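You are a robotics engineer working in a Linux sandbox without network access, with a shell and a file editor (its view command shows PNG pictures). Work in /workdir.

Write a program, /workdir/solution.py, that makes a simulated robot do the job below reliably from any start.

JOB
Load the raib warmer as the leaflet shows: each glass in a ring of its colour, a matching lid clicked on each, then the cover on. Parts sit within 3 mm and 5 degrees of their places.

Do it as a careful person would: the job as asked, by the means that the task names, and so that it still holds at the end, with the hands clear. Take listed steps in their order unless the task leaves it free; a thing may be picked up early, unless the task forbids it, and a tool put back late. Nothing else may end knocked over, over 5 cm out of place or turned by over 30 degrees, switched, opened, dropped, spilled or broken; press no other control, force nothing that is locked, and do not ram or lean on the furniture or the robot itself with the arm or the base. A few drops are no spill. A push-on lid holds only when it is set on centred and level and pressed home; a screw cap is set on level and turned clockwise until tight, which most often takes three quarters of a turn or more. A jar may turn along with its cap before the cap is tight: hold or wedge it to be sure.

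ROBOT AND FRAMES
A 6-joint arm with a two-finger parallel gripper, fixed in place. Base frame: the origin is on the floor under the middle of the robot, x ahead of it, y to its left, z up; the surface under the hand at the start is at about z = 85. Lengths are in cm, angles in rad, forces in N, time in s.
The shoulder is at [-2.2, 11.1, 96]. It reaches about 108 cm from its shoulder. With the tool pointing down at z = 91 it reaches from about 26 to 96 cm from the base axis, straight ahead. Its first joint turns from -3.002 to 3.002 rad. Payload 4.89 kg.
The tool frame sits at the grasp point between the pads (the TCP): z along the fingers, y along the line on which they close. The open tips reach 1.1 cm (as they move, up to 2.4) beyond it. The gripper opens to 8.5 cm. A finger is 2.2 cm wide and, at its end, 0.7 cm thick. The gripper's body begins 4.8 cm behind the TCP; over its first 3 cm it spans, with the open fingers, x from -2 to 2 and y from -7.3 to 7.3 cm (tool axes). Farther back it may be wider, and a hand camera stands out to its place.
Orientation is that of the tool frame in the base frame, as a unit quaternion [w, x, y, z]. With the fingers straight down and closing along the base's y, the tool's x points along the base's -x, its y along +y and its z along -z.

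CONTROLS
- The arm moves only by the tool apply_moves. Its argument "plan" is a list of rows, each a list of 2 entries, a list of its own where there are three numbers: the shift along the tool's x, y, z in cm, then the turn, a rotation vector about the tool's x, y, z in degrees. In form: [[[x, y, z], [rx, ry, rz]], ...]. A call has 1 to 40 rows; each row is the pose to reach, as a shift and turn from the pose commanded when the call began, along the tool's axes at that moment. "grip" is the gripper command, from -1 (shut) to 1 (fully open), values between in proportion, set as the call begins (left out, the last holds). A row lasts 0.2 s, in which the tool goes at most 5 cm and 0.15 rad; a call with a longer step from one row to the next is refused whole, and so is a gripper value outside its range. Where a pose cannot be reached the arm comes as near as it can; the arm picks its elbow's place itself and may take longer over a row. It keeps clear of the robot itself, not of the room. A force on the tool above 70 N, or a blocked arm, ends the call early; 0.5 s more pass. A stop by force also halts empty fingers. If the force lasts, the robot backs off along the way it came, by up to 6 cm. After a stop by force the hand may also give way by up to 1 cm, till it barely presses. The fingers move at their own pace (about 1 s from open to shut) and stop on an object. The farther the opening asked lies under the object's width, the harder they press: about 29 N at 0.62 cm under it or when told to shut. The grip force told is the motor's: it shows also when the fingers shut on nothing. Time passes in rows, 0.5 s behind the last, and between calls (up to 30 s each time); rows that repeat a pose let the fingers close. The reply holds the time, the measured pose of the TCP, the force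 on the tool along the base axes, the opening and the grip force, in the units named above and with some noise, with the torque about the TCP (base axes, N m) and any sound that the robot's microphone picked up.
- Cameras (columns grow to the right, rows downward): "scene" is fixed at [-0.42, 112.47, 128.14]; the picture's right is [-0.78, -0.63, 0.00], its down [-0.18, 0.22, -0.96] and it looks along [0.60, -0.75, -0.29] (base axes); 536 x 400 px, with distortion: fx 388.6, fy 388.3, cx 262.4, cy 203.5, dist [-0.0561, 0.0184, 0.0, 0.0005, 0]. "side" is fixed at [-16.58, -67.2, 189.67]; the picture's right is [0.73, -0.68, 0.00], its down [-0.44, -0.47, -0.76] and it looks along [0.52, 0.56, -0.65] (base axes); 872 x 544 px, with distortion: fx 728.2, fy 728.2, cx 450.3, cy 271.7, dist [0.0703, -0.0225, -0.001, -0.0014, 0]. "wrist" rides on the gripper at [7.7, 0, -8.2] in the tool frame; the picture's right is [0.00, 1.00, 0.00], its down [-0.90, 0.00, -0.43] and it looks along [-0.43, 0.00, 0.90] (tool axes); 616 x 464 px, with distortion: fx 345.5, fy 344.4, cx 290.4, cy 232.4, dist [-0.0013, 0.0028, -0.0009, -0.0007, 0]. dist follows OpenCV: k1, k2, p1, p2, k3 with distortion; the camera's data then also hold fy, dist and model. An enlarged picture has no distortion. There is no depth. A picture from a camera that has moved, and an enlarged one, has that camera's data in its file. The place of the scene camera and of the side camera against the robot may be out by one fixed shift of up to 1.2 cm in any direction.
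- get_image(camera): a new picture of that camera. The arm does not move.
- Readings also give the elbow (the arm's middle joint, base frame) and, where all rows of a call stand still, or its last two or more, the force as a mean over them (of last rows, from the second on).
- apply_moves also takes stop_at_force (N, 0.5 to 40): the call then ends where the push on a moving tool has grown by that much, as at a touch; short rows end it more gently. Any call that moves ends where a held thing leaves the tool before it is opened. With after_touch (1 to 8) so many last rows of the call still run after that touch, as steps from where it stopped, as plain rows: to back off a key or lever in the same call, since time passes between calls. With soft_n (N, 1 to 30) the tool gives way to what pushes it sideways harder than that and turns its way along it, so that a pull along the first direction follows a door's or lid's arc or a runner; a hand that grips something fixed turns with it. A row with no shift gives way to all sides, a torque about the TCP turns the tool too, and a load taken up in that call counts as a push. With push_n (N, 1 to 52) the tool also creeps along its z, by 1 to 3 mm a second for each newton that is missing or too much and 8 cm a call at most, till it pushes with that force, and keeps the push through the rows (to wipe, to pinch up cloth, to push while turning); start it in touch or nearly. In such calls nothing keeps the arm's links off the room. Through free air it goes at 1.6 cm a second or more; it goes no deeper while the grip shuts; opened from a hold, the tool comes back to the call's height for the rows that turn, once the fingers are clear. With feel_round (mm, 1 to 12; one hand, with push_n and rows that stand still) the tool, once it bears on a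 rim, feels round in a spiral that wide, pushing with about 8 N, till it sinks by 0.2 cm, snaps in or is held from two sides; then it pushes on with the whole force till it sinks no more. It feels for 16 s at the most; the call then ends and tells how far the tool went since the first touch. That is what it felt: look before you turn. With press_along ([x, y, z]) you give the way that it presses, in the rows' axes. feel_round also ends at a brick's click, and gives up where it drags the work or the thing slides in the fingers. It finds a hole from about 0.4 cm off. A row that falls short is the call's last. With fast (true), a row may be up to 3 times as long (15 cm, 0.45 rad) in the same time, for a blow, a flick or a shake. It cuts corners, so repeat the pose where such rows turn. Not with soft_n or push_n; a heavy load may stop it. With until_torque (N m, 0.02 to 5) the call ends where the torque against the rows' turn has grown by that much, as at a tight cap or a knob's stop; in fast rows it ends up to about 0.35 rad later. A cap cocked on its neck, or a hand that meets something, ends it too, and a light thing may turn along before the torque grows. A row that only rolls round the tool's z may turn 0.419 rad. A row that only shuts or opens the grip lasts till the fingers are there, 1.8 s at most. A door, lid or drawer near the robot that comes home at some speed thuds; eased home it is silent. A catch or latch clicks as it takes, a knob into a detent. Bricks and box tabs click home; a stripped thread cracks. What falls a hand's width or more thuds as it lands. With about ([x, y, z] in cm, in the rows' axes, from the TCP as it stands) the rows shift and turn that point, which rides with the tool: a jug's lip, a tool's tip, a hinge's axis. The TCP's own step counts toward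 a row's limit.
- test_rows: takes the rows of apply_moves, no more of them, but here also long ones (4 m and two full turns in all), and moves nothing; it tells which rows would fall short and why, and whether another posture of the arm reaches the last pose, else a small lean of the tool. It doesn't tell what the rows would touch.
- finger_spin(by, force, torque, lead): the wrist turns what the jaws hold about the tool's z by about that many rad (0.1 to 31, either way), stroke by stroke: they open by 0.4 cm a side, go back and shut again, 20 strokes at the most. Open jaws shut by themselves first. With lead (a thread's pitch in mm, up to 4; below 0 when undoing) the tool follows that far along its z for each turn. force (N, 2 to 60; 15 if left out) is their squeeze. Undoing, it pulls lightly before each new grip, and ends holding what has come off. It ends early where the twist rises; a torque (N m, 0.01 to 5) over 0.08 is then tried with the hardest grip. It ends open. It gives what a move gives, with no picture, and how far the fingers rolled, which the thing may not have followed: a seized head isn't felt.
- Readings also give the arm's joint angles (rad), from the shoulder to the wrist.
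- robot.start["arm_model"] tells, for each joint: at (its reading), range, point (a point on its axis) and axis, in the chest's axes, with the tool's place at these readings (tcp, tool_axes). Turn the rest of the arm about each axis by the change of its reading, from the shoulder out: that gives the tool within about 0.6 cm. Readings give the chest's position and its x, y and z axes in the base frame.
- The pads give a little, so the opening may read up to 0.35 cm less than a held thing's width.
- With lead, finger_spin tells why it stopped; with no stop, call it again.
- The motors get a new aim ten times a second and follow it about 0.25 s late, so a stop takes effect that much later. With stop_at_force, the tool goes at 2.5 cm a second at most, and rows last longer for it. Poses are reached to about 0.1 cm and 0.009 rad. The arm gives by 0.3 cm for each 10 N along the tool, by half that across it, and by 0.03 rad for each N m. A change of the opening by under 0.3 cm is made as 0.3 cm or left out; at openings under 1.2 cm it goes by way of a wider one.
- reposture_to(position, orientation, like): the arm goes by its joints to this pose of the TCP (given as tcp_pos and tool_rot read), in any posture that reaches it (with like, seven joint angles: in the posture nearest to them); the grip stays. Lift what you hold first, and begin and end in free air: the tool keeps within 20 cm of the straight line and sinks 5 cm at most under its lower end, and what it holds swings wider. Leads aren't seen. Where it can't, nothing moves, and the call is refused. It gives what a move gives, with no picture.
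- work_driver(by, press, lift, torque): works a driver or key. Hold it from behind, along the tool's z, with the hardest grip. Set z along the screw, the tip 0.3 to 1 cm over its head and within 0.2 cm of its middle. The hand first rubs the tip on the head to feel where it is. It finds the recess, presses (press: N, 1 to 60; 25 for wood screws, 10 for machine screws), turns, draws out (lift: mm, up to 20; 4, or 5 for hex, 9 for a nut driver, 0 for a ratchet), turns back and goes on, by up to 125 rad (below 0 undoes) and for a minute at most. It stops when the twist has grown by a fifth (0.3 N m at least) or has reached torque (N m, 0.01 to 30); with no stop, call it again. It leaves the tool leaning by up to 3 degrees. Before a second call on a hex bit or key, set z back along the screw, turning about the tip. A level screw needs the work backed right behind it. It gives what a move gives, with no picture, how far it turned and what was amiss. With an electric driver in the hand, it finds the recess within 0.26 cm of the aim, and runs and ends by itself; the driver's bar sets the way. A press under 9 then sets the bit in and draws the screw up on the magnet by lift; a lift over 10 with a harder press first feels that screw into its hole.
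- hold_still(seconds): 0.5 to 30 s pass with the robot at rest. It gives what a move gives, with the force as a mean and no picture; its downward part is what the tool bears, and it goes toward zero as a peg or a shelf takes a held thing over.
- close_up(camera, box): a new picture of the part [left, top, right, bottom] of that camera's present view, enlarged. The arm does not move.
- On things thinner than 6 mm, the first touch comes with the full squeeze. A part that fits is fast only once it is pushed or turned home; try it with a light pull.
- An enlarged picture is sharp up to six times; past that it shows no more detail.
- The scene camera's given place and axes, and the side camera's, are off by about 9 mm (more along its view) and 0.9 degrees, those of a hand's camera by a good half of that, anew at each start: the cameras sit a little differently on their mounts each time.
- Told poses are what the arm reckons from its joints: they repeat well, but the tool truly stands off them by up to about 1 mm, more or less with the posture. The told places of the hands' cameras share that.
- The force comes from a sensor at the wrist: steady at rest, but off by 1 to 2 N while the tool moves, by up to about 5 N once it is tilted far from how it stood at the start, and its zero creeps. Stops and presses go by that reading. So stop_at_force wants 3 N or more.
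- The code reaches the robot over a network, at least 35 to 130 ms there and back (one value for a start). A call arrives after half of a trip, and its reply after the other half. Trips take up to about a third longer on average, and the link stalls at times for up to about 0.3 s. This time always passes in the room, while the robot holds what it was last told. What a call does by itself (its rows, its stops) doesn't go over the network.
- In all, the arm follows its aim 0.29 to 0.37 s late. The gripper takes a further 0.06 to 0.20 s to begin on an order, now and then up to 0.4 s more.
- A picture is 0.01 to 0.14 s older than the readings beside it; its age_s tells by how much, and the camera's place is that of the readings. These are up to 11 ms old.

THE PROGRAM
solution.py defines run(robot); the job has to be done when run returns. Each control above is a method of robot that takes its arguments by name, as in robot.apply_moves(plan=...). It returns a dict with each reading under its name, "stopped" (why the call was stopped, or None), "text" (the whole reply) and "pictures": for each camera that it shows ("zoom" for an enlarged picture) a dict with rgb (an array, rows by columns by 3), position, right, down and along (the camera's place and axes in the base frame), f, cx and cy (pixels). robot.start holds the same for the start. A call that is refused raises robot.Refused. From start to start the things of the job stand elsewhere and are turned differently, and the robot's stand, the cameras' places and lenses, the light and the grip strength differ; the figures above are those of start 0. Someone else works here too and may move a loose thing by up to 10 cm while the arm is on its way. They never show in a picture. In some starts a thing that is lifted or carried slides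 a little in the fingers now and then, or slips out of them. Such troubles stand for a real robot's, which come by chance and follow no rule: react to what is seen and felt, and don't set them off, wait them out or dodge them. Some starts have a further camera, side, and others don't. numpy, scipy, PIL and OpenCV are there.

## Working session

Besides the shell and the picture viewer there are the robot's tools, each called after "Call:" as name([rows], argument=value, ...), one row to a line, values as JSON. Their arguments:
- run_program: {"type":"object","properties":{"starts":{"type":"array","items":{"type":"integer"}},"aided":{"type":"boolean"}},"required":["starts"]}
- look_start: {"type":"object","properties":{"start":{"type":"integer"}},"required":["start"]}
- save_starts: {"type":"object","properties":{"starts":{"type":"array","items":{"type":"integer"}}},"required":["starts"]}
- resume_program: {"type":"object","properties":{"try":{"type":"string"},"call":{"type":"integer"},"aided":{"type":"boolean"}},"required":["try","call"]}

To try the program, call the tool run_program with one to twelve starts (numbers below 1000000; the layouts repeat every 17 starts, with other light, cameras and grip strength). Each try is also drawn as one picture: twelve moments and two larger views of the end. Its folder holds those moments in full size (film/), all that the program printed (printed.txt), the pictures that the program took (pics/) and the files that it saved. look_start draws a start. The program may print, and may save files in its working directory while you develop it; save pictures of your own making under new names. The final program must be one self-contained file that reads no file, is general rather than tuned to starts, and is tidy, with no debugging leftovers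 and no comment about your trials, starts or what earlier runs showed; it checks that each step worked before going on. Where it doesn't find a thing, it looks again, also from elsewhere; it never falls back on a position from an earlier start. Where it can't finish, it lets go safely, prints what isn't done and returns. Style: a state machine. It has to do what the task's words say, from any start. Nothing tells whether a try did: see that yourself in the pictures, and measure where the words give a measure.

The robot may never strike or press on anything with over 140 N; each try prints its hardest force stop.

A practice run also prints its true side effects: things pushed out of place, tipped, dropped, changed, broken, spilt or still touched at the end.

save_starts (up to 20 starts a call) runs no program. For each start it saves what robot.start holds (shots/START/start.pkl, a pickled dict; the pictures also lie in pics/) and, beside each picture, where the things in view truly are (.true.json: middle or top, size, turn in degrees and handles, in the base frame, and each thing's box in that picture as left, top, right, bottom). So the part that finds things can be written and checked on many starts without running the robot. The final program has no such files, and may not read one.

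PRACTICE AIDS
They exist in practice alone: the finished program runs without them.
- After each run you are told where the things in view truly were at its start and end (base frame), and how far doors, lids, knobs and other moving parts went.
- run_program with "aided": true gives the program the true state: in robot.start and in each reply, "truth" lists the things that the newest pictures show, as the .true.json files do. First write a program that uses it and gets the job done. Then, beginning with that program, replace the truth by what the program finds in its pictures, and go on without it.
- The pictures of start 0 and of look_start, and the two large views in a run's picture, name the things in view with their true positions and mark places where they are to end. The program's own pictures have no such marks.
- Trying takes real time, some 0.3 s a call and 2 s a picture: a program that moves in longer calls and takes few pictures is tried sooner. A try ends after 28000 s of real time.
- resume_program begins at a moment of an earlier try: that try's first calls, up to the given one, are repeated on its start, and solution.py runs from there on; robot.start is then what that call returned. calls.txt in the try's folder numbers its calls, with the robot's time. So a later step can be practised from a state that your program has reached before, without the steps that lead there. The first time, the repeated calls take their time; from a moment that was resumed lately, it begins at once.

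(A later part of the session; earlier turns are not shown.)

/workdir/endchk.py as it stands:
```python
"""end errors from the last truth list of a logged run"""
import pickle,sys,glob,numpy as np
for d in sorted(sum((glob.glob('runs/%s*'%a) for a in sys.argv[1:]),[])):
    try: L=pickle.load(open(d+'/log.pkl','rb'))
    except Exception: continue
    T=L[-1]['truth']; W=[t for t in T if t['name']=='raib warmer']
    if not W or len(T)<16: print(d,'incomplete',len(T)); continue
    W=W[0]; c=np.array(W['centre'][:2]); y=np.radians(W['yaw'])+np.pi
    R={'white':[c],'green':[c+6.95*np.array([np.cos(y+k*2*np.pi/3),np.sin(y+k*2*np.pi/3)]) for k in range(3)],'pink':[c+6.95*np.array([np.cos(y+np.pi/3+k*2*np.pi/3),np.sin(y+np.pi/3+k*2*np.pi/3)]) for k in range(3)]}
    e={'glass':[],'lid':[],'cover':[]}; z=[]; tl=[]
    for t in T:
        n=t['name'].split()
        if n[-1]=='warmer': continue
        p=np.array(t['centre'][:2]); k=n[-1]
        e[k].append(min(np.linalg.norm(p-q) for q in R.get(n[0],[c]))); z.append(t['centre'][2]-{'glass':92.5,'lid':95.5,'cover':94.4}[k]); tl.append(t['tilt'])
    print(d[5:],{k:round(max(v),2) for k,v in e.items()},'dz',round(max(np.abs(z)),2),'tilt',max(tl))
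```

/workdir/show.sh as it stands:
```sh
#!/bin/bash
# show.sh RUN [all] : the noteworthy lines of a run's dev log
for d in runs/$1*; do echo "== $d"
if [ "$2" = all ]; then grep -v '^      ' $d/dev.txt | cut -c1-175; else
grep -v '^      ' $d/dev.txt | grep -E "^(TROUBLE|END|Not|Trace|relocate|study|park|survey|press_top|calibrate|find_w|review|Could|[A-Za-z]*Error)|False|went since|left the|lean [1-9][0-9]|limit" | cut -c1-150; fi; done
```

Call:
run_program(starts=[211,201,212,213,214,215,216,223,224,225,226,227], aided=true)

```text
start 211: the program ran to its end; ended at 792 s after 393 calls; force stops 0; side effects: none; picture: runs/029_start211/film.png
truly, at the start (base frame, cm): raib warmer middle [64.2, 11.5, 88.5], turned -90.0 degrees; white raib glass middle [64.2, -6.0, 89.3], turned -90.0 degrees; pink raib glass middle [81.8, -5.1, 87.3], turned -90.0 degrees; green raib glass middle [74.8, -14.7, 89.3], turned -92.0 degrees; pink raib glass middle [67.3, -12.1, 89.3], turned -95.0 degrees; green raib glass middle [64.2, -22.0, 89.3], turned -90.0 degrees; pink raib glass middle [72.4, -24.8, 89.3], turned -21.0 degrees; green raib glass middle [73.3, -33.9, 89.3], turned 96.0 degrees; warmer cover middle [64.2, 37.0, 91.2], turned -90.0 degrees; white lid middle [67.2, 64.9, 85.6], turned -50.0 degrees; pink lid middle [72.4, 53.5, 86.8], turned -90.0 degrees; green lid middle [57.0, 53.9, 86.8], turned 117.0 degrees; pink lid middle [44.2, -32.4, 85.6], turned -29.0 degrees; green lid middle [56.0, -6.0, 86.8], turned -90.0 degrees; pink lid middle [60.1, -31.4, 86.8], turned -176.0 degrees; green lid middle [51.0, -17.9, 86.4], turned 129.0 degrees
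truly, at the end (base frame, cm): raib warmer middle [64.2, 11.5, 88.5], turned -90.0 degrees; white raib glass middle [64.3, 11.6, 92.5], turned -90.0 degrees; pink raib glass middle [70.3, 15.0, 92.5], turned 33.0 degrees; green raib glass middle [58.2, 8.0, 92.5], turned -62.0 degrees; pink raib glass middle [64.4, 4.6, 92.5], turned -125.0 degrees; green raib glass middle [70.3, 8.0, 92.5], turned -78.0 degrees; pink raib glass middle [58.3, 15.0, 92.5], turned -2.0 degrees; green raib glass middle [64.2, 18.3, 92.5], turned 127.0 degrees; warmer cover middle [64.3, 11.6, 94.4], turned -90.0 degrees; white lid middle [64.3, 11.6, 95.5], turned -56.0 degrees; pink lid middle [58.3, 15.0, 95.5], turned -90.0 degrees; green lid middle [58.2, 8.0, 95.5], turned 75.0 degrees; pink lid middle [64.4, 4.6, 95.5], turned -29.0 degrees; green lid middle [64.2, 18.3, 95.5], turned -60.0 degrees; pink lid middle [70.3, 15.0, 95.5], turned -116.0 degrees; green lid middle [70.3, 8.0, 95.5], turned 84.0 degrees
END done 15 calls 393 clock 791.7 troubles 1

start 201: the program ran to its end; ended at 825 s after 423 calls; force stops 0; side effects: none; picture: runs/029_start201/film.png
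truly, at the start (base frame, cm): raib warmer middle [74.2, 11.5, 88.5], turned -90.0 degrees; white raib glass middle [74.2, -6.0, 89.3], turned -90.0 degrees; pink raib glass middle [85.9, -6.3, 89.3], turned -49.0 degrees; green raib glass middle [82.4, -14.0, 89.3], turned -90.0 degrees; pink raib glass middle [56.6, -33.3, 87.3], turned 90.0 degrees; green raib glass middle [78.1, -24.4, 89.3], turned 176.0 degrees; pink raib glass middle [91.7, -26.0, 87.3], turned -94.0 degrees; green raib glass middle [74.9, -14.0, 89.3], turned -131.0 degrees; warmer cover middle [74.2, 37.0, 91.2], turned -90.0 degrees; white lid middle [66.0, 53.5, 86.8], turned -90.0 degrees; pink lid middle [72.5, 68.2, 85.6], turned 3.0 degrees; green lid middle [81.1, 53.2, 86.8], turned -156.0 degrees; pink lid middle [56.9, -13.5, 85.6], turned 84.0 degrees; green lid middle [67.3, -7.1, 86.8], turned 11.0 degrees; pink lid middle [71.2, -32.4, 86.8], turned 106.0 degrees; green lid middle [62.6, -26.1, 86.8], turned 78.0 degrees
truly, at the end (base frame, cm): raib warmer middle [74.2, 11.5, 88.5], turned -90.0 degrees; white raib glass middle [74.3, 11.4, 92.5], turned -90.0 degrees; pink raib glass middle [68.2, 15.0, 92.5], turned -49.0 degrees; green raib glass middle [68.2, 8.0, 92.5], turned -48.0 degrees; pink raib glass middle [74.2, 4.5, 92.5], turned -23.0 degrees; green raib glass middle [80.2, 8.0, 92.5], turned 176.0 degrees; pink raib glass middle [80.1, 14.9, 92.5], turned -145.0 degrees; green raib glass middle [74.1, 18.3, 92.5], turned -100.0 degrees; warmer cover middle [74.1, 11.4, 94.4], turned -90.0 degrees; white lid middle [74.3, 11.4, 95.5], turned -89.0 degrees; pink lid middle [68.2, 15.0, 95.5], turned -46.0 degrees; green lid middle [68.2, 8.0, 95.5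], turned 175.0 degrees; pink lid middle [74.2, 4.5, 95.5], turned 99.0 degrees; green lid middle [80.2, 8.0, 95.5], turned 111.0 degrees; pink lid middle [80.1, 14.9, 95.5], turned 170.0 degrees; green lid middle [74.1, 18.3, 95.5], turned 45.0 degrees
END done 15 calls 423 clock 825.5 troubles 0

start 212: the program ran to its end; ended at 729 s after 373 calls; force stops 0; side effects: none; picture: runs/029_start212/film.png
truly, at the start (base frame, cm): raib warmer middle [64.2, 11.5, 88.5], turned -90.0 degrees; white raib glass middle [64.2, -6.0, 89.3], turned -90.0 degrees; pink raib glass middle [72.4, -4.4, 89.3], turned -27.0 degrees; green raib glass middle [71.3, -13.7, 89.3], turned 44.0 degrees; pink raib glass middle [62.7, -18.9, 89.3], turned 109.0 degrees; green raib glass middle [67.3, -29.4, 89.3], turned 138.0 degrees; pink raib glass middle [72.4, -22.0, 89.3], turned -90.0 degrees; green raib glass middle [81.5, -32.9, 87.3], turned -87.0 degrees; warmer cover middle [64.2, 37.0, 91.2], turned -90.0 degrees; white lid middle [56.0, 53.5, 86.8], turned -90.0 degrees; pink lid middle [62.4, 61.6, 85.6], turned -173.0 degrees; green lid middle [66.3, 52.3, 86.8], turned 174.0 degrees; pink lid middle [56.0, -14.0, 86.8], turned -90.0 degrees; green lid middle [56.0, -6.0, 86.8], turned -90.0 degrees; pink lid middle [59.7, -30.0, 86.8], turned -90.0 degrees; green lid middle [53.3, -22.1, 86.8], turned -65.0 degrees
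truly, at the end (base frame, cm): raib warmer middle [64.2, 11.5, 88.5], turned -90.0 degrees; white raib glass middle [64.2, 11.5, 92.5], turned -90.0 degrees; pink raib glass middle [70.2, 14.9, 92.5], turned -28.0 degrees; green raib glass middle [58.2, 8.0, 92.5], turned 72.0 degrees; pink raib glass middle [64.2, 4.5, 92.5], turned 78.0 degrees; green raib glass middle [64.3, 18.3, 92.5], turned 121.0 degrees; pink raib glass middle [58.2, 15.0, 92.5], turned -91.0 degrees; green raib glass middle [70.2, 8.1, 92.5], turned -180.0 degrees; warmer cover middle [64.2, 11.5, 94.4], turned -90.0 degrees; white lid middle [64.2, 11.5, 95.5], turned -90.0 degrees; pink lid middle [64.2, 4.5, 95.5], turned -179.0 degrees; green lid middle [64.3, 18.3, 95.5], turned 145.0 degrees; pink lid middle [58.2, 15.0, 95.5], turned -126.0 degrees; green lid middle [58.2, 8.0, 95.5], turned -87.0 degrees; pink lid middle [70.2, 14.9, 95.5], turned -97.0 degrees; green lid middle [70.2, 8.1, 95.5], turned -95.0 degrees
END done 15 calls 373 clock 729.4 troubles 0

start 213: the program ran to its end; ended at 677 s after 335 calls; force stops 0; side effects: none; picture: runs/029_start213/film.png
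truly, at the start (base frame, cm): raib warmer middle [57.6, 27.7, 88.5], turned -2.0 degrees; white raib glass middle [64.2, 9.0, 89.3], turned -90.0 degrees; pink raib glass middle [71.1, 9.4, 89.3], turned 114.0 degrees; green raib glass middle [75.0, -0.1, 89.3], turned -93.0 degrees; pink raib glass middle [64.2, 1.0, 89.3], turned -90.0 degrees; green raib glass middle [64.2, -7.0, 89.3], turned -90.0 degrees; pink raib glass middle [74.0, -11.6, 89.3], turned -141.0 degrees; green raib glass middle [66.6, -13.8, 89.3], turned -110.0 degrees; warmer cover middle [64.2, 52.0, 91.2], turned -90.0 degrees; white lid middle [61.6, 68.2, 86.8], turned 8.0 degrees; pink lid middle [72.4, 68.5, 86.8], turned -90.0 degrees; green lid middle [68.7, 80.6, 85.6], turned -84.0 degrees; pink lid middle [51.9, -15.7, 86.8], turned -21.0 degrees; green lid middle [55.0, 2.8, 86.8], turned -102.0 degrees; pink lid middle [59.7, -15.0, 86.8], turned -90.0 degrees; green lid middle [40.8, -1.3, 85.6], turned 165.0 degrees
truly, at the end (base frame, cm): raib warmer middle [57.5, 27.6, 88.5], turned -3.0 degrees; white raib glass middle [57.5, 27.5, 92.5], turned -91.0 degrees; pink raib glass middle [53.9, 21.8, 92.5], turned 114.0 degrees; green raib glass middle [60.8, 21.5, 92.5], turned 31.0 degrees; pink raib glass middle [54.4, 33.6, 92.5], turned -81.0 degrees; green raib glass middle [50.6, 27.8, 92.5], turned -35.0 degrees; pink raib glass middle [64.3, 27.2, 92.5], turned -142.0 degrees; green raib glass middle [61.2, 33.5, 92.5], turned -110.0 degrees; warmer cover middle [57.5, 27.7, 94.4], turned -90.0 degrees; white lid middle [57.5, 27.5, 95.5], turned 7.0 degrees; pink lid middle [54.4, 33.6, 95.5], turned -88.0 degrees; green lid middle [61.2, 33.5, 95.5], turned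 -104.0 degrees; pink lid middle [64.3, 27.2, 95.5], turned -23.0 degrees; green lid middle [50.6, 27.8, 95.5], turned -107.0 degrees; pink lid middle [53.9, 21.8, 95.5], turned -91.0 degrees; green lid middle [60.8, 21.5, 95.5], turned 175.0 degrees
END done 15 calls 335 clock 676.6 troubles 0

start 214: the program ran to its end; ended at 792 s after 408 calls; force stops 0; side effects: none; picture: runs/029_start214/film.png
truly, at the start (base frame, cm): raib warmer middle [69.2, 21.5, 88.5], turned -90.0 degrees; white raib glass middle [70.5, 5.4, 89.3], turned -34.0 degrees; pink raib glass middle [77.4, 4.0, 89.3], turned -90.0 degrees; green raib glass middle [77.4, -4.0, 89.3], turned -90.0 degrees; pink raib glass middle [69.2, -4.0, 89.3], turned -90.0 degrees; green raib glass middle [69.2, -12.0, 89.3], turned -90.0 degrees; pink raib glass middle [77.4, -12.0, 89.3], turned -90.0 degrees; green raib glass middle [87.5, -19.7, 87.3], turned -93.0 degrees; warmer cover middle [69.2, 47.0, 91.2], turned -90.0 degrees; white lid middle [61.1, 70.4, 86.3], turned -164.0 degrees; pink lid middle [72.7, 74.6, 85.6], turned -116.0 degrees; green lid middle [74.8, 62.5, 86.8], turned 74.0 degrees; pink lid middle [56.7, -12.3, 86.7], turned 40.0 degrees; green lid middle [59.9, 3.9, 86.8], turned -99.0 degrees; pink lid middle [70.5, -19.0, 86.8], turned 153.0 degrees; green lid middle [55.2, -20.8, 86.3], turned 166.0 degrees
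truly, at the end (base frame, cm): raib warmer middle [69.2, 21.5, 88.5], turned -90.0 degrees; white raib glass middle [69.2, 21.6, 92.5], turned -34.0 degrees; pink raib glass middle [75.2, 24.9, 92.5], turned -91.0 degrees; green raib glass middle [69.2, 28.4, 92.5], turned -60.0 degrees; pink raib glass middle [63.3, 24.9, 92.5], turned -90.0 degrees; green raib glass middle [63.3, 18.0, 92.5], turned -91.0 degrees; pink raib glass middle [69.1, 14.7, 92.5], turned -59.0 degrees; green raib glass middle [75.2, 17.9, 92.5], turned 159.0 degrees; warmer cover middle [69.3, 21.5, 94.4], turned -90.0 degrees; white lid middle [69.2, 21.6, 95.5], turned 178.0 degrees; pink lid middle [63.3, 24.9, 95.5], turned -177.0 degrees; green lid middle [69.2, 28.4, 95.5], turned -78.0 degrees; pink lid middle [75.2, 24.9, 95.5], turned 17.0 degrees; green lid middle [63.3, 18.0, 95.5], turned -98.0 degrees; pink lid middle [69.1, 14.7, 95.5], turned 171.0 degrees; green lid middle [75.2, 17.9, 95.5], turned 166.0 degrees
END done 15 calls 408 clock 791.8 troubles 0

start 215: the program ran to its end; ended at 792 s after 410 calls; force stops 0; side effects: none; picture: runs/029_start215/film.png
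truly, at the start (base frame, cm): raib warmer middle [69.2, 26.5, 88.5], turned -90.0 degrees; white raib glass middle [70.1, -11.2, 89.3], turned -47.0 degrees; pink raib glass middle [77.4, 9.0, 89.3], turned -90.0 degrees; green raib glass middle [67.1, 9.6, 89.3], turned -9.0 degrees; pink raib glass middle [69.2, 1.0, 89.3], turned -90.0 degrees; green raib glass middle [63.2, -12.4, 89.3], turned 3.0 degrees; pink raib glass middle [78.6, -12.5, 89.3], turned 46.0 degrees; green raib glass middle [71.5, -18.5, 89.3], turned -88.0 degrees; warmer cover middle [69.2, 52.0, 91.2], turned -90.0 degrees; white lid middle [65.3, 67.9, 86.8], turned 136.0 degrees; pink lid middle [62.8, 80.7, 85.6], turned -164.0 degrees; green lid middle [75.4, 74.5, 86.5], turned 98.0 degrees; pink lid middle [60.4, -1.5, 86.8], turned -156.0 degrees; green lid middle [56.4, 7.7, 86.6], turned -58.0 degrees; pink lid middle [57.5, -19.8, 86.5], turned 21.0 degrees; green lid middle [49.5, -3.6, 85.6], turned 27.0 degrees
truly, at the end (base frame, cm): raib warmer middle [69.2, 26.5, 88.5], turned -90.0 degrees; white raib glass middle [69.2, 26.6, 92.5], turned -48.0 degrees; pink raib glass middle [63.2, 30.0, 92.5], turned -90.0 degrees; green raib glass middle [75.2, 23.1, 92.5], turned -1.0 degrees; pink raib glass middle [75.2, 29.9, 92.5], turned -85.0 degrees; green raib glass middle [69.2, 33.5, 92.5], turned 2.0 degrees; pink raib glass middle [69.1, 19.7, 92.5], turned 76.0 degrees; green raib glass middle [63.2, 23.1, 92.5], turned -98.0 degrees; warmer cover middle [69.1, 26.6, 94.4], turned -90.0 degrees; white lid middle [69.2, 26.6, 95.5], turned 137.0 degrees; pink lid middle [63.2, 30.0, 95.5], turned 137.0 degrees; green lid middle [63.2, 23.1, 95.5], turned -16.0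 degrees; pink lid middle [69.1, 19.7, 95.5], turned -140.0 degrees; green lid middle [75.2, 23.1, 95.5], turned -45.0 degrees; pink lid middle [75.2, 29.9, 95.5], turned 141.0 degrees; green lid middle [69.2, 33.5, 95.5], turned 107.0 degrees
END done 15 calls 410 clock 792.0 troubles 1

start 216: the program ran to its end; ended at 684 s after 376 calls; force stops 0; side effects: none; picture: runs/029_start216/film.png
truly, at the start (base frame, cm): raib warmer middle [64.2, 16.5, 88.5], turned -90.0 degrees; white raib glass middle [64.2, -1.0, 89.3], turned -90.0 degrees; pink raib glass middle [72.1, 0.1, 89.3], turned -2.0 degrees; green raib glass middle [75.0, -7.9, 89.3], turned -166.0 degrees; pink raib glass middle [65.8, -9.9, 89.3], turned -70.0 degrees; green raib glass middle [64.2, -17.0, 89.3], turned -90.0 degrees; pink raib glass middle [82.2, -19.4, 87.3], turned -94.0 degrees; green raib glass middle [71.1, -27.9, 89.3], turned 1.0 degrees; warmer cover middle [64.2, 42.0, 91.2], turned -90.0 degrees; white lid middle [56.8, 69.3, 85.6], turned 32.0 degrees; pink lid middle [65.8, 69.7, 85.6], turned -156.0 degrees; green lid middle [60.8, 57.3, 86.8], turned -16.0 degrees; pink lid middle [56.0, -9.0, 86.8], turned -90.0 degrees; green lid middle [54.9, -0.3, 86.8], turned 80.0 degrees; pink lid middle [56.6, -28.2, 86.8], turned 175.0 degrees; green lid middle [46.1, -16.6, 85.6], turned -125.0 degrees
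truly, at the end (base frame, cm): raib warmer middle [64.2, 16.5, 88.5], turned -90.0 degrees; white raib glass middle [64.3, 16.5, 92.5], turned -94.0 degrees; pink raib glass middle [58.3, 19.9, 92.5], turned -2.0 degrees; green raib glass middle [70.1, 13.0, 92.5], turned -151.0 degrees; pink raib glass middle [64.2, 9.5, 92.5], turned -102.0 degrees; green raib glass middle [58.2, 13.0, 92.5], turned -90.0 degrees; pink raib glass middle [70.1, 19.9, 92.5], turned 147.0 degrees; green raib glass middle [64.3, 23.4, 92.5], turned 4.0 degrees; warmer cover middle [64.2, 16.5, 94.4], turned -91.0 degrees; white lid middle [64.3, 16.5, 95.5], turned 34.0 degrees; pink lid middle [58.3, 19.9, 95.5], turned 143.0 degrees; green lid middle [64.3, 23.4, 95.5], turned -11.0 degrees; pink lid middle [64.2, 9.5, 95.5], turned -75.0 degrees; green lid middle [58.2, 13.0, 95.5], turned 82.0 degrees; pink lid middle [70.1, 19.9, 95.5], turned -115.0 degrees; green lid middle [70.1, 13.0, 95.5], turned 115.0 degrees
END done 15 calls 376 clock 683.7 troubles 0

start 223: the program ran to its end; ended at 754 s after 401 calls; force stops 0; side effects: none; picture: runs/029_start223/film.png
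truly, at the start (base frame, cm): raib warmer middle [73.5, 15.9, 88.5], turned 3.0 degrees; white raib glass middle [69.2, -1.0, 89.3], turned -90.0 degrees; pink raib glass middle [77.4, -2.2, 89.3], turned -135.0 degrees; green raib glass middle [77.4, -9.0, 89.3], turned -90.0 degrees; pink raib glass middle [69.2, -9.0, 89.3], turned -90.0 degrees; green raib glass middle [69.5, -15.5, 89.3], turned -175.0 degrees; pink raib glass middle [77.4, -17.0, 89.3], turned -90.0 degrees; green raib glass middle [87.4, -24.8, 87.3], turned -92.0 degrees; warmer cover middle [69.2, 42.0, 91.2], turned -90.0 degrees; white lid middle [61.0, 58.5, 86.8], turned -90.0 degrees; pink lid middle [77.4, 58.5, 86.8], turned -90.0 degrees; green lid middle [68.3, 64.0, 86.7], turned -58.0 degrees; pink lid middle [58.1, -24.9, 86.8], turned 126.0 degrees; green lid middle [61.0, -1.0, 86.8], turned -90.0 degrees; pink lid middle [67.1, -25.8, 86.8], turned 147.0 degrees; green lid middle [58.6, -11.6, 86.8], turned -45.0 degrees
truly, at the end (base frame, cm): raib warmer middle [73.5, 15.9, 88.5], turned 4.0 degrees; white raib glass middle [73.4, 15.8, 92.5], turned -90.0 degrees; pink raib glass middle [80.3, 16.3, 92.5], turned -103.0 degrees; green raib glass middle [66.6, 15.5, 92.5], turned -85.0 degrees; pink raib glass middle [69.8, 21.6, 92.5], turned -91.0 degrees; green raib glass middle [76.5, 22.1, 92.5], turned -150.0 degrees; pink raib glass middle [70.4, 9.7, 92.5], turned -82.0 degrees; green raib glass middle [77.4, 10.2, 92.5], turned 153.0 degrees; warmer cover middle [73.4, 15.8, 94.4], turned -90.0 degrees; white lid middle [73.4, 15.8, 95.5], turned -89.0 degrees; pink lid middle [69.8, 21.6, 95.5], turned -81.0 degrees; green lid middle [77.4, 10.2, 95.5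], turned -168.0 degrees; pink lid middle [80.3, 16.3, 95.5], turned 111.0 degrees; green lid middle [66.6, 15.5, 95.5], turned -85.0 degrees; pink lid middle [70.4, 9.7, 95.5], turned 147.0 degrees; green lid middle [76.5, 22.1, 95.5], turned -110.0 degrees
END done 15 calls 401 clock 753.5 troubles 0

start 224: the program ran to its end; ended at 653 s after 365 calls; force stops 0; side effects: none; picture: runs/029_start224/film.png
truly, at the start (base frame, cm): raib warmer middle [79.2, 16.5, 88.5], turned -90.0 degrees; white raib glass middle [79.2, -1.0, 89.3], turned -90.0 degrees; pink raib glass middle [87.4, -1.0, 89.3], turned -90.0 degrees; green raib glass middle [87.4, -9.0, 89.3], turned -90.0 degrees; pink raib glass middle [79.8, -8.1, 89.3], turned 92.0 degrees; green raib glass middle [79.2, -15.0, 89.3], turned 176.0 degrees; pink raib glass middle [87.4, -17.0, 89.3], turned -90.0 degrees; green raib glass middle [86.6, -23.7, 89.3], turned 4.0 degrees; warmer cover middle [79.2, 42.0, 91.2], turned -90.0 degrees; white lid middle [76.5, 57.8, 86.8], turned -5.0 degrees; pink lid middle [87.4, 58.5, 86.8], turned -90.0 degrees; green lid middle [76.0, 68.4, 85.6], turned 5.0 degrees; pink lid middle [71.0, -9.0, 86.8], turned -90.0 degrees; green lid middle [71.0, -1.0, 86.8], turned -90.0 degrees; pink lid middle [73.6, -21.8, 86.8], turned 12.0 degrees; green lid middle [63.9, -17.7, 85.6], turned 58.0 degrees
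truly, at the end (base frame, cm): raib warmer middle [79.2, 16.5, 88.5], turned -90.0 degrees; white raib glass middle [79.3, 16.6, 92.5], turned -91.0 degrees; pink raib glass middle [79.3, 9.5, 92.5], turned -51.0 degrees; green raib glass middle [73.3, 13.0, 92.5], turned -61.0 degrees; pink raib glass middle [73.3, 19.9, 92.5], turned 91.0 degrees; green raib glass middle [79.3, 23.4, 92.5], turned -156.0 degrees; pink raib glass middle [85.2, 19.9, 92.5], turned -90.0 degrees; green raib glass middle [85.3, 13.0, 92.5], turned 34.0 degrees; warmer cover middle [79.3, 16.4, 94.4], turned -90.0 degrees; white lid middle [79.3, 16.6, 95.5], turned -3.0 degrees; pink lid middle [73.3, 19.9, 95.5], turned -99.0 degrees; green lid middle [73.3, 13.0, 95.5], turned -28.0 degrees; pink lid middle [79.3, 9.5, 95.5], turned -75.0 degrees; green lid middle [79.3, 23.4, 95.5], turned -109.0 degrees; pink lid middle [85.2, 19.9, 95.5], turned -18.0 degrees; green lid middle [85.3, 13.0, 95.5], turned 58.0 degrees
END done 15 calls 365 clock 653.3 troubles 0

start 225: the program ran to its end; ended at 713 s after 383 calls; force stops 0; side effects: none; picture: runs/029_start225/film.png
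truly, at the start (base frame, cm): raib warmer middle [69.2, 26.5, 88.5], turned -90.0 degrees; white raib glass middle [69.2, 9.0, 89.3], turned -90.0 degrees; pink raib glass middle [77.4, 9.0, 89.3], turned -90.0 degrees; green raib glass middle [79.8, 0.7, 89.3], turned -36.0 degrees; pink raib glass middle [69.2, 1.0, 89.3], turned -90.0 degrees; green raib glass middle [69.2, -7.0, 89.3], turned -90.0 degrees; pink raib glass middle [77.4, -7.0, 89.3], turned -90.0 degrees; green raib glass middle [78.0, -17.8, 89.3], turned -54.0 degrees; warmer cover middle [69.2, 52.0, 91.2], turned -90.0 degrees; white lid middle [61.0, 68.5, 86.8], turned -90.0 degrees; pink lid middle [76.9, 74.2, 86.6], turned -77.0 degrees; green lid middle [60.7, 76.6, 85.6], turned 36.0 degrees; pink lid middle [61.9, 1.8, 86.8], turned 8.0 degrees; green lid middle [61.0, 9.0, 86.8], turned -90.0 degrees; pink lid middle [69.1, -14.4, 86.8], turned 45.0 degrees; green lid middle [46.2, -1.6, 85.6], turned 168.0 degrees
truly, at the end (base frame, cm): raib warmer middle [69.2, 26.5, 88.5], turned -90.0 degrees; white raib glass middle [69.1, 26.5, 92.5], turned -76.0 degrees; pink raib glass middle [69.3, 19.5, 92.5], turned -88.0 degrees; green raib glass middle [75.2, 23.1, 92.5], turned -31.0 degrees; pink raib glass middle [63.3, 30.0, 92.5], turned -89.0 degrees; green raib glass middle [69.3, 33.4, 92.5], turned -90.0 degrees; pink raib glass middle [75.1, 29.9, 92.5], turned -86.0 degrees; green raib glass middle [63.3, 23.0, 92.5], turned -24.0 degrees; warmer cover middle [69.2, 26.5, 94.4], turned -90.0 degrees; white lid middle [69.1, 26.5, 95.5], turned -89.0 degrees; pink lid middle [75.1, 29.9, 95.5], turned -31.0 degrees; green lid middle [63.3, 23.0, 95.5], turned 5.0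 degrees; pink lid middle [69.3, 19.5, 95.5], turned 2.0 degrees; green lid middle [69.3, 33.4, 95.5], turned -29.0 degrees; pink lid middle [63.3, 30.0, 95.5], turned 52.0 degrees; green lid middle [75.2, 23.1, 95.5], turned 88.0 degrees
END done 15 calls 383 clock 712.6 troubles 1

start 226: the program ran to its end; ended at 656 s after 352 calls; force stops 0; side effects: none; picture: runs/029_start226/film.png
truly, at the start (base frame, cm): raib warmer middle [54.9, 42.9, 88.5], turned -45.0 degrees; white raib glass middle [67.3, 30.5, 89.3], turned -45.0 degrees; pink raib glass middle [73.1, 36.3, 89.3], turned -45.0 degrees; green raib glass middle [78.8, 30.7, 89.3], turned -45.0 degrees; pink raib glass middle [73.0, 24.9, 89.3], turned -45.0 degrees; green raib glass middle [77.6, 19.7, 89.3], turned -126.0 degrees; pink raib glass middle [84.4, 25.0, 89.3], turned -45.0 degrees; green raib glass middle [87.8, 18.7, 89.3], turned 81.0 degrees; warmer cover middle [30.5, 55.9, 91.2], turned 42.0 degrees; white lid middle [17.1, 83.6, 85.6], turned -54.0 degrees; pink lid middle [26.8, 82.4, 86.5], turned -131.0 degrees; green lid middle [11.4, 78.3, 85.6], turned 39.0 degrees; pink lid middle [61.7, 6.9, 85.6], turned 115.0 degrees; green lid middle [63.0, 22.6, 86.8], turned 80.0 degrees; pink lid middle [81.1, 10.4, 86.8], turned -45.0 degrees; green lid middle [75.5, 3.8, 86.5], turned 72.0 degrees
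truly, at the end (base frame, cm): raib warmer middle [54.9, 42.9, 88.5], turned -45.0 degrees; white raib glass middle [54.8, 43.0, 92.5], turned -46.0 degrees; pink raib glass middle [56.7, 49.7, 92.5], turned -45.0 degrees; green raib glass middle [50.0, 47.8, 92.5], turned -116.0 degrees; pink raib glass middle [59.9, 38.1, 92.5], turned -46.0 degrees; green raib glass middle [53.1, 36.3, 92.5], turned -132.0 degrees; pink raib glass middle [48.2, 41.2, 92.5], turned -46.0 degrees; green raib glass middle [61.6, 44.8, 92.5], turned 87.0 degrees; warmer cover middle [54.7, 42.9, 94.4], turned 41.0 degrees; white lid middle [54.8, 43.0, 95.5], turned -54.0 degrees; pink lid middle [59.9, 38.1, 95.5], turned -161.0 degrees; green lid middle [50.0, 47.8, 95.5], turned 46.0 degrees; pink lid middle [48.2, 41.2, 95.5], turned 102.0 degrees; green lid middle [61.6, 44.8, 95.5], turned 15.0 degrees; pink lid middle [56.7, 49.7, 95.5], turned -58.0 degrees; green lid middle [53.1, 36.3, 95.5], turned -108.0 degrees
END done 15 calls 352 clock 656.1 troubles 0

start 227: the program ran to its end; ended at 965 s after 477 calls; force stops 0; side effects: none; picture: runs/029_start227/film.png
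truly, at the start (base frame, cm): raib warmer middle [69.2, 26.5, 88.5], turned -90.0 degrees; white raib glass middle [66.6, 8.0, 89.3], turned 67.0 degrees; pink raib glass middle [77.4, 9.0, 89.3], turned -90.0 degrees; green raib glass middle [68.3, 0.0, 89.3], turned 2.0 degrees; pink raib glass middle [51.3, -18.9, 87.3], turned -91.0 degrees; green raib glass middle [87.5, -15.7, 87.3], turned 91.0 degrees; pink raib glass middle [77.4, -7.0, 89.3], turned -90.0 degrees; green raib glass middle [76.0, 1.3, 89.3], turned 71.0 degrees; warmer cover middle [69.2, 52.0, 91.2], turned -90.0 degrees; white lid middle [61.3, 74.9, 86.4], turned -77.0 degrees; pink lid middle [77.4, 68.5, 86.8], turned -90.0 degrees; green lid middle [68.9, 72.3, 86.8], turned -124.0 degrees; pink lid middle [46.8, -8.1, 85.6], turned -179.0 degrees; green lid middle [57.7, 9.0, 86.8], turned -165.0 degrees; pink lid middle [64.7, -18.2, 86.8], turned -33.0 degrees; green lid middle [60.0, -8.5, 86.8], turned 0.0 degrees
truly, at the end (base frame, cm): raib warmer middle [69.2, 26.5, 88.5], turned -90.0 degrees; white raib glass middle [69.3, 26.5, 92.5], turned 67.0 degrees; pink raib glass middle [63.2, 30.0, 92.5], turned -90.0 degrees; green raib glass middle [63.3, 23.0, 92.5], turned 2.0 degrees; pink raib glass middle [75.2, 29.9, 92.5], turned -117.0 degrees; green raib glass middle [75.2, 23.0, 92.5], turned -135.0 degrees; pink raib glass middle [69.2, 19.6, 92.5], turned -81.0 degrees; green raib glass middle [69.3, 33.4, 92.5], turned 101.0 degrees; warmer cover middle [69.3, 26.6, 94.4], turned -90.0 degrees; white lid middle [69.3, 26.5, 95.5], turned -118.0 degrees; pink lid middle [63.2, 30.0, 95.6], turned -100.0 degrees; green lid middle [69.3, 33.4, 95.5], turned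 -114.0 degrees; pink lid middle [75.2, 29.9, 95.5], turned -88.0 degrees; green lid middle [63.3, 23.0, 95.5], turned -164.0 degrees; pink lid middle [69.2, 19.6, 95.5], turned -29.0 degrees; green lid middle [75.2, 23.0, 95.5], turned -61.0 degrees
END done 15 calls 477 clock 965.2 troubles 0
```

```bash
cd /workdir && ls && ./show.sh 029 | head -100 && python3 endchk.py 029
```

```text
aims.pkl
ba0.py
base.py
build.sh
cal.pkl
cal2.pkl
col0.pkl
col1.pkl
cov.pkl
dev.py
ds.py
e1.py
e2.py
e3.py
e4.py
e5.py
e6.py
e7.py
ed.py
endchk.py
ly.py
mont.py
o1.txt
o2.txt
oj.py
old
p.out
paint0.pkl
paint1.pkl
pics
rows_glass.pkl
rows_lid.pkl
rp.py
runs
shots
show.sh
solution.py
src
src_bak1
src_bak2
src_bak3
src_bak4
src_bak5
src_bak6
src_bak7
start0
summ.py
summ2.py
sv.py
t1.py
t10.py
t11.py
t12.py
t13.py
t14.py
t15.py
t16.py
t17.py
t18.py
t19.py
t2.py
t20.py
t21.py
t22.py
t23.py
t24.py
t25.py
t26.py
t27.py
t28.py
t29.py
t3.py
t30.py
t31.py
t32.py
t33.py
t34.py
t35.py
t36.py
t37.py
t38.py
t39.py
t4.py
t40.py
t41.py
t42.py
t43.py
t44.py
t45.py
t46.py
t47.py
t48.py
t49.py
t5.py
t50.py
t51.py
t52.py
t53.py
t54.py
t55.py
t56.py
t57.py
t58.py
t59.py
t6.py
t60.py
t61.py
t62.py
t63.py
t64.py
t65.py
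t66.py
t67.py
t68.py
t69.py
t7.py
t70.py
t8.py
t9.py
un.py
vis0.py
x004.npy
x10.npy
x70.npy
== runs/029_start201
find_warmer [0] 0.1s 
calibrate [2] 2.2s [0.17 0.35 0.17] [-0.43  0.04 -0.37] s0.78 err [-0.08 -0.12  0.05] tilt 0/0
survey [16] 21.4s 
study [57] 0.2s pink glass [85.81 -6.42 89.26] err [-0.09 -0.12 -0.04] tilt 1/0
grip [68] 0.2s gap 4.55 lean 15 pitch 15 roll -26
study [84] 0.3s pink glass [ 56.57 -33.37  87.19] err [-0.03 -0.07 -0.11] tilt 90/90
grip [95] 0.1s gap 4.52 lean 39 pitch 50 roll -53
park [101] 0.5s tilt 0 lean 49
study [126] 0.3s pink glass [ 91.66 -26.09  87.17] err [-0.04 -0.09 -0.13] tilt 90/90
grip [139] 0.1s gap 4.47 lean 10 pitch 100 roll -22
park [145] 0.6s tilt 90 lean 8
study [154] 0.2s pink glass [47.94  3.77 87.25] err [-0.06 -0.13 -0.05] tilt 89/90
grip [164] 0.1s gap 4.52 lean 64 pitch 25 roll 23
grip [199] 0.2s gap 4.61 lean 10 pitch 10 roll -21
press_top [248] 0.0s 
grip [259] 0.1s gap 4.99 lean 15 pitch 15 roll -33
press_top [272] 0.0s 
press_top [319] 0.0s 
study [328] 0.3s green lid [ 62.5  -26.22  86.78] err [-0.1  -0.12 -0.02] tilt 0/0
press_top [353] 0.0s 
grip [366] 0.2s gap 5.05 lean 10 pitch 10 roll 146
   ~ 378 [68.23  7.47 97.59] F [-1.8, 4.5, 7.9] gap 5.05 ['the tool went since the first touch: [0.27, -0.3, -0.01]']
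END done 15 calls 423 clock 825.5
== runs/029_start211
find_warmer [0] 0.1s 
calibrate [2] 2.1s [ 0.05 -0.31 -0.7 ] [-0.31 -0.4  -0.  ] s0.82 err [ 0.11 -0.09  0.11] tilt 0/0
survey [16] 11.8s 
grip [59] 0.2s gap 4.61 lean 15 pitch 15 roll -33
study [91] 0.3s pink glass [82.02 -5.18 87.14] err [ 0.22 -0.08 -0.16] tilt 88/90
grip [104] 0.1s gap 4.52 lean 16 pitch 105 roll -13
park [110] 0.6s tilt 90 lean 14
study [119] 0.3s pink glass [38.23 26.37 87.37] err [ 0.13 -0.13  0.07] tilt 91/90
grip [128] 0.1s gap 4.52 lean 41 pitch 50 roll -138
park [134] 0.5s tilt 0 lean 50
grip [180] 0.2s gap 4.61 lean 15 pitch 15 roll -25
   ~ 248 [58.21 14.99 97.33] F [-0.3, -3.3, 7.2] gap 4.96 ['the tool went since the first touch: [-0.04, 0.02, -0.13]']
   ~ 268 [64.29  4.74 97.34] F [0.0, -0.1, 3.1] gap 4.99 ['the tool went since the first touch: [-0.19, 0.21, -0.6]', 'stopped in row 2: it sank and b
   ~ 329 [58.73  7.05 97.91] F [2.1, 0.4, 8.2] gap 4.96 ['the tool went since the first touch: [0.25, -0.81, -0.12]']
TROUBLE in set_in call 329 it bears on the rim
study [346] 0.2s green lid [ 51.07 -17.98  86.38] err [ 0.17 -0.08 -0.02] tilt 20/20
grip [356] 0.1s gap 4.99 lean 20 pitch 0 roll -61
   ~ 368 [70.32  8.13 97.11] F [-2.0, -3.1, 8.7] gap 4.99 ['the tool went since the first touch: [-0.07, 0.05, -0.02]']
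END done 15 calls 393 clock 791.7
== runs/029_start212
find_warmer [0] 0.1s 
calibrate [2] 2.3s [ 0.48  0.4  -0.12] [ 0.12 -0.58 -0.11] s0.88 err [ 0.03 -0.04  0.06] tilt 0/0
survey [16] 10.1s 
grip [59] 0.2s gap 4.6 lean 10 pitch 10 roll -31
grip [93] 0.2s gap 4.55 lean 15 pitch 15 roll -6
   ~ 121 [64.31 18.26 94.7 ] F [-4.4, 5.1, 9.0] gap 4.52 ['the tool went since the first touch: [0.03, -0.14, 0.01]']
study [143] 0.3s green glass [ 81.62 -32.99  87.1 ] err [ 0.12 -0.09 -0.2 ] tilt 88/90
grip [156] 0.1s gap 4.6 lean 12 pitch 95 roll -36
park [162] 0.7s tilt 90 lean 6
study [171] 0.3s green glass [38.12 34.03 87.22] err [ 0.02 -0.07 -0.08] tilt 90/90
grip [180] 0.1s gap 4.52 lean 39 pitch 50 roll -131
park [186] 0.5s tilt 0 lean 48
study [326] 0.3s green lid [ 53.33 -22.12  86.79] err [ 0.03 -0.02 -0.01] tilt 1/0
END done 15 calls 373 clock 729.4
== runs/029_start213
find_warmer [0] 0.0s 
calibrate [2] 2.2s [0.05 0.26 0.32] [-0.1  -0.18 -0.27] s0.81 err [ 0.04 -0.06  0.04] tilt 0/0
survey [16] 11.3s 
grip [93] 0.2s gap 4.56 lean 15 pitch 15 roll -22
grip [144] 0.2s gap 4.59 lean 15 pitch 16 roll -12
   ~ 157 [60.79 21.57 94.55] F [2.9, -3.8, 6.0] gap 4.59 ['the tool went since the first touch: [-0.2, 0.18, 0.03]']
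grip [186] 0.2s gap 5.0 lean 15 pitch 15 roll 157
   ~ 198 [54.38 33.6  97.49] F [-0.6, -2.4, 6.2] gap 5.0 ['the tool went since the first touch: [0.05, 0.03, -0.02]']
press_top [201] 0.1s 
study [229] 0.2s pink lid [ 51.77 -15.73  86.57] err [ 0.07 -0.03 -0.13] tilt 26/27
grip [238] 0.1s gap 5.0 lean 22 pitch 5 roll -60
grip [257] 0.1s gap 5.03 lean 35 pitch 35 roll -35
press_top [270] 0.1s 
END done 15 calls 335 clock 676.6
== runs/029_start214
find_warmer [0] 0.1s 
calibrate [2] 2.1s [ 0.08 -0.04  0.39] [ 0.5   0.02 -0.38] s0.82 err [ 0.09 -0.03  0.02] tilt 0/0
survey [16] 9.0s 
grip [76] 0.2s gap 4.59 lean 10 pitch 10 roll -21
grip [93] 0.2s gap 4.59 lean 10 pitch 10 roll -8
grip [110] 0.2s gap 4.59 lean 10 pitch 10 roll -15
study [142] 0.3s green glass [ 87.57 -19.69  87.15] err [ 0.07  0.01 -0.15] tilt 90/90
grip [155] 0.1s gap 4.49 lean 15 pitch 105 roll -21
park [161] 0.6s tilt 90 lean 13
study [170] 0.3s green glass [43.14 21.31 87.26] err [ 0.14 -0.09 -0.04] tilt 91/90
grip [179] 0.1s gap 4.52 lean 41 pitch 50 roll -137
park [185] 0.5s tilt 0 lean 50
study [210] 0.3s white lid [61.2  70.42 86.2 ] err [ 0.1   0.02 -0.1 ] tilt 16/16
press_top [233] 0.1s 
grip [244] 0.1s gap 5.03 lean 29 pitch 30 roll -41
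press_top [257] 0.0s 
study [285] 0.2s pink lid [ 56.76 -12.32  86.56] err [ 0.06 -0.02 -0.14] tilt 25/25
grip [295] 0.1s gap 5.03 lean 24 pitch 0 roll -53
press_top [311] 0.1s 
grip [324] 0.3s gap 5.0 lean 10 pitch 10 roll 153
study [361] 0.2s green lid [ 55.31 -20.86  86.21] err [ 0.11 -0.06 -0.09] tilt 16/16
grip [372] 0.1s gap 4.96 lean 15 pitch 0 roll -71
END done 15 calls 408 clock 791.8
== runs/029_start215
find_warmer [0] 0.1s 
029_start201 {'glass': np.float64(0.18), 'lid': np.float64(0.18), 'cover': np.float64(0.14)} dz 0.0 tilt 0
029_start211 {'glass': np.float64(0.21), 'lid': np.float64(0.21), 'cover': np.float64(0.14)} dz 0.0 tilt 0
029_start212 {'glass': np.float64(0.18), 'lid': np.float64(0.18), 'cover': np.float64(0.0)} dz 0.0 tilt 0
029_start213 {'glass': np.float64(0.2), 'lid': np.float64(0.2), 'cover': np.float64(0.1)} dz 0.0 tilt 0
029_start214 {'glass': np.float64(0.18), 'lid': np.float64(0.18), 'cover': np.float64(0.1)} dz 0.0 tilt 0
029_start215 {'glass': np.float64(0.18), 'lid': np.float64(0.18), 'cover': np.float64(0.14)} dz 0.0 tilt 0
029_start216 {'glass': np.float64(0.14), 'lid': np.float64(0.14), 'cover': np.float64(0.0)} dz 0.0 tilt 0
029_start223 {'glass': np.float64(0.2), 'lid': np.float64(0.2), 'cover': np.float64(0.14)} dz 0.0 tilt 0
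029_start224 {'glass': np.float64(0.14), 'lid': np.float64(0.14), 'cover': np.float64(0.14)} dz 0.0 tilt 0
029_start225 {'glass': np.float64(0.14), 'lid': np.float64(0.14), 'cover': np.float64(0.0)} dz 0.0 tilt 0
029_start226 {'glass': np.float64(0.14), 'lid': np.float64(0.14), 'cover': np.float64(0.2)} dz 0.0 tilt 0
029_start227 {'glass': np.float64(0.12), 'lid': np.float64(0.12), 'cover': np.float64(0.14)} dz 0.1 tilt 0
```

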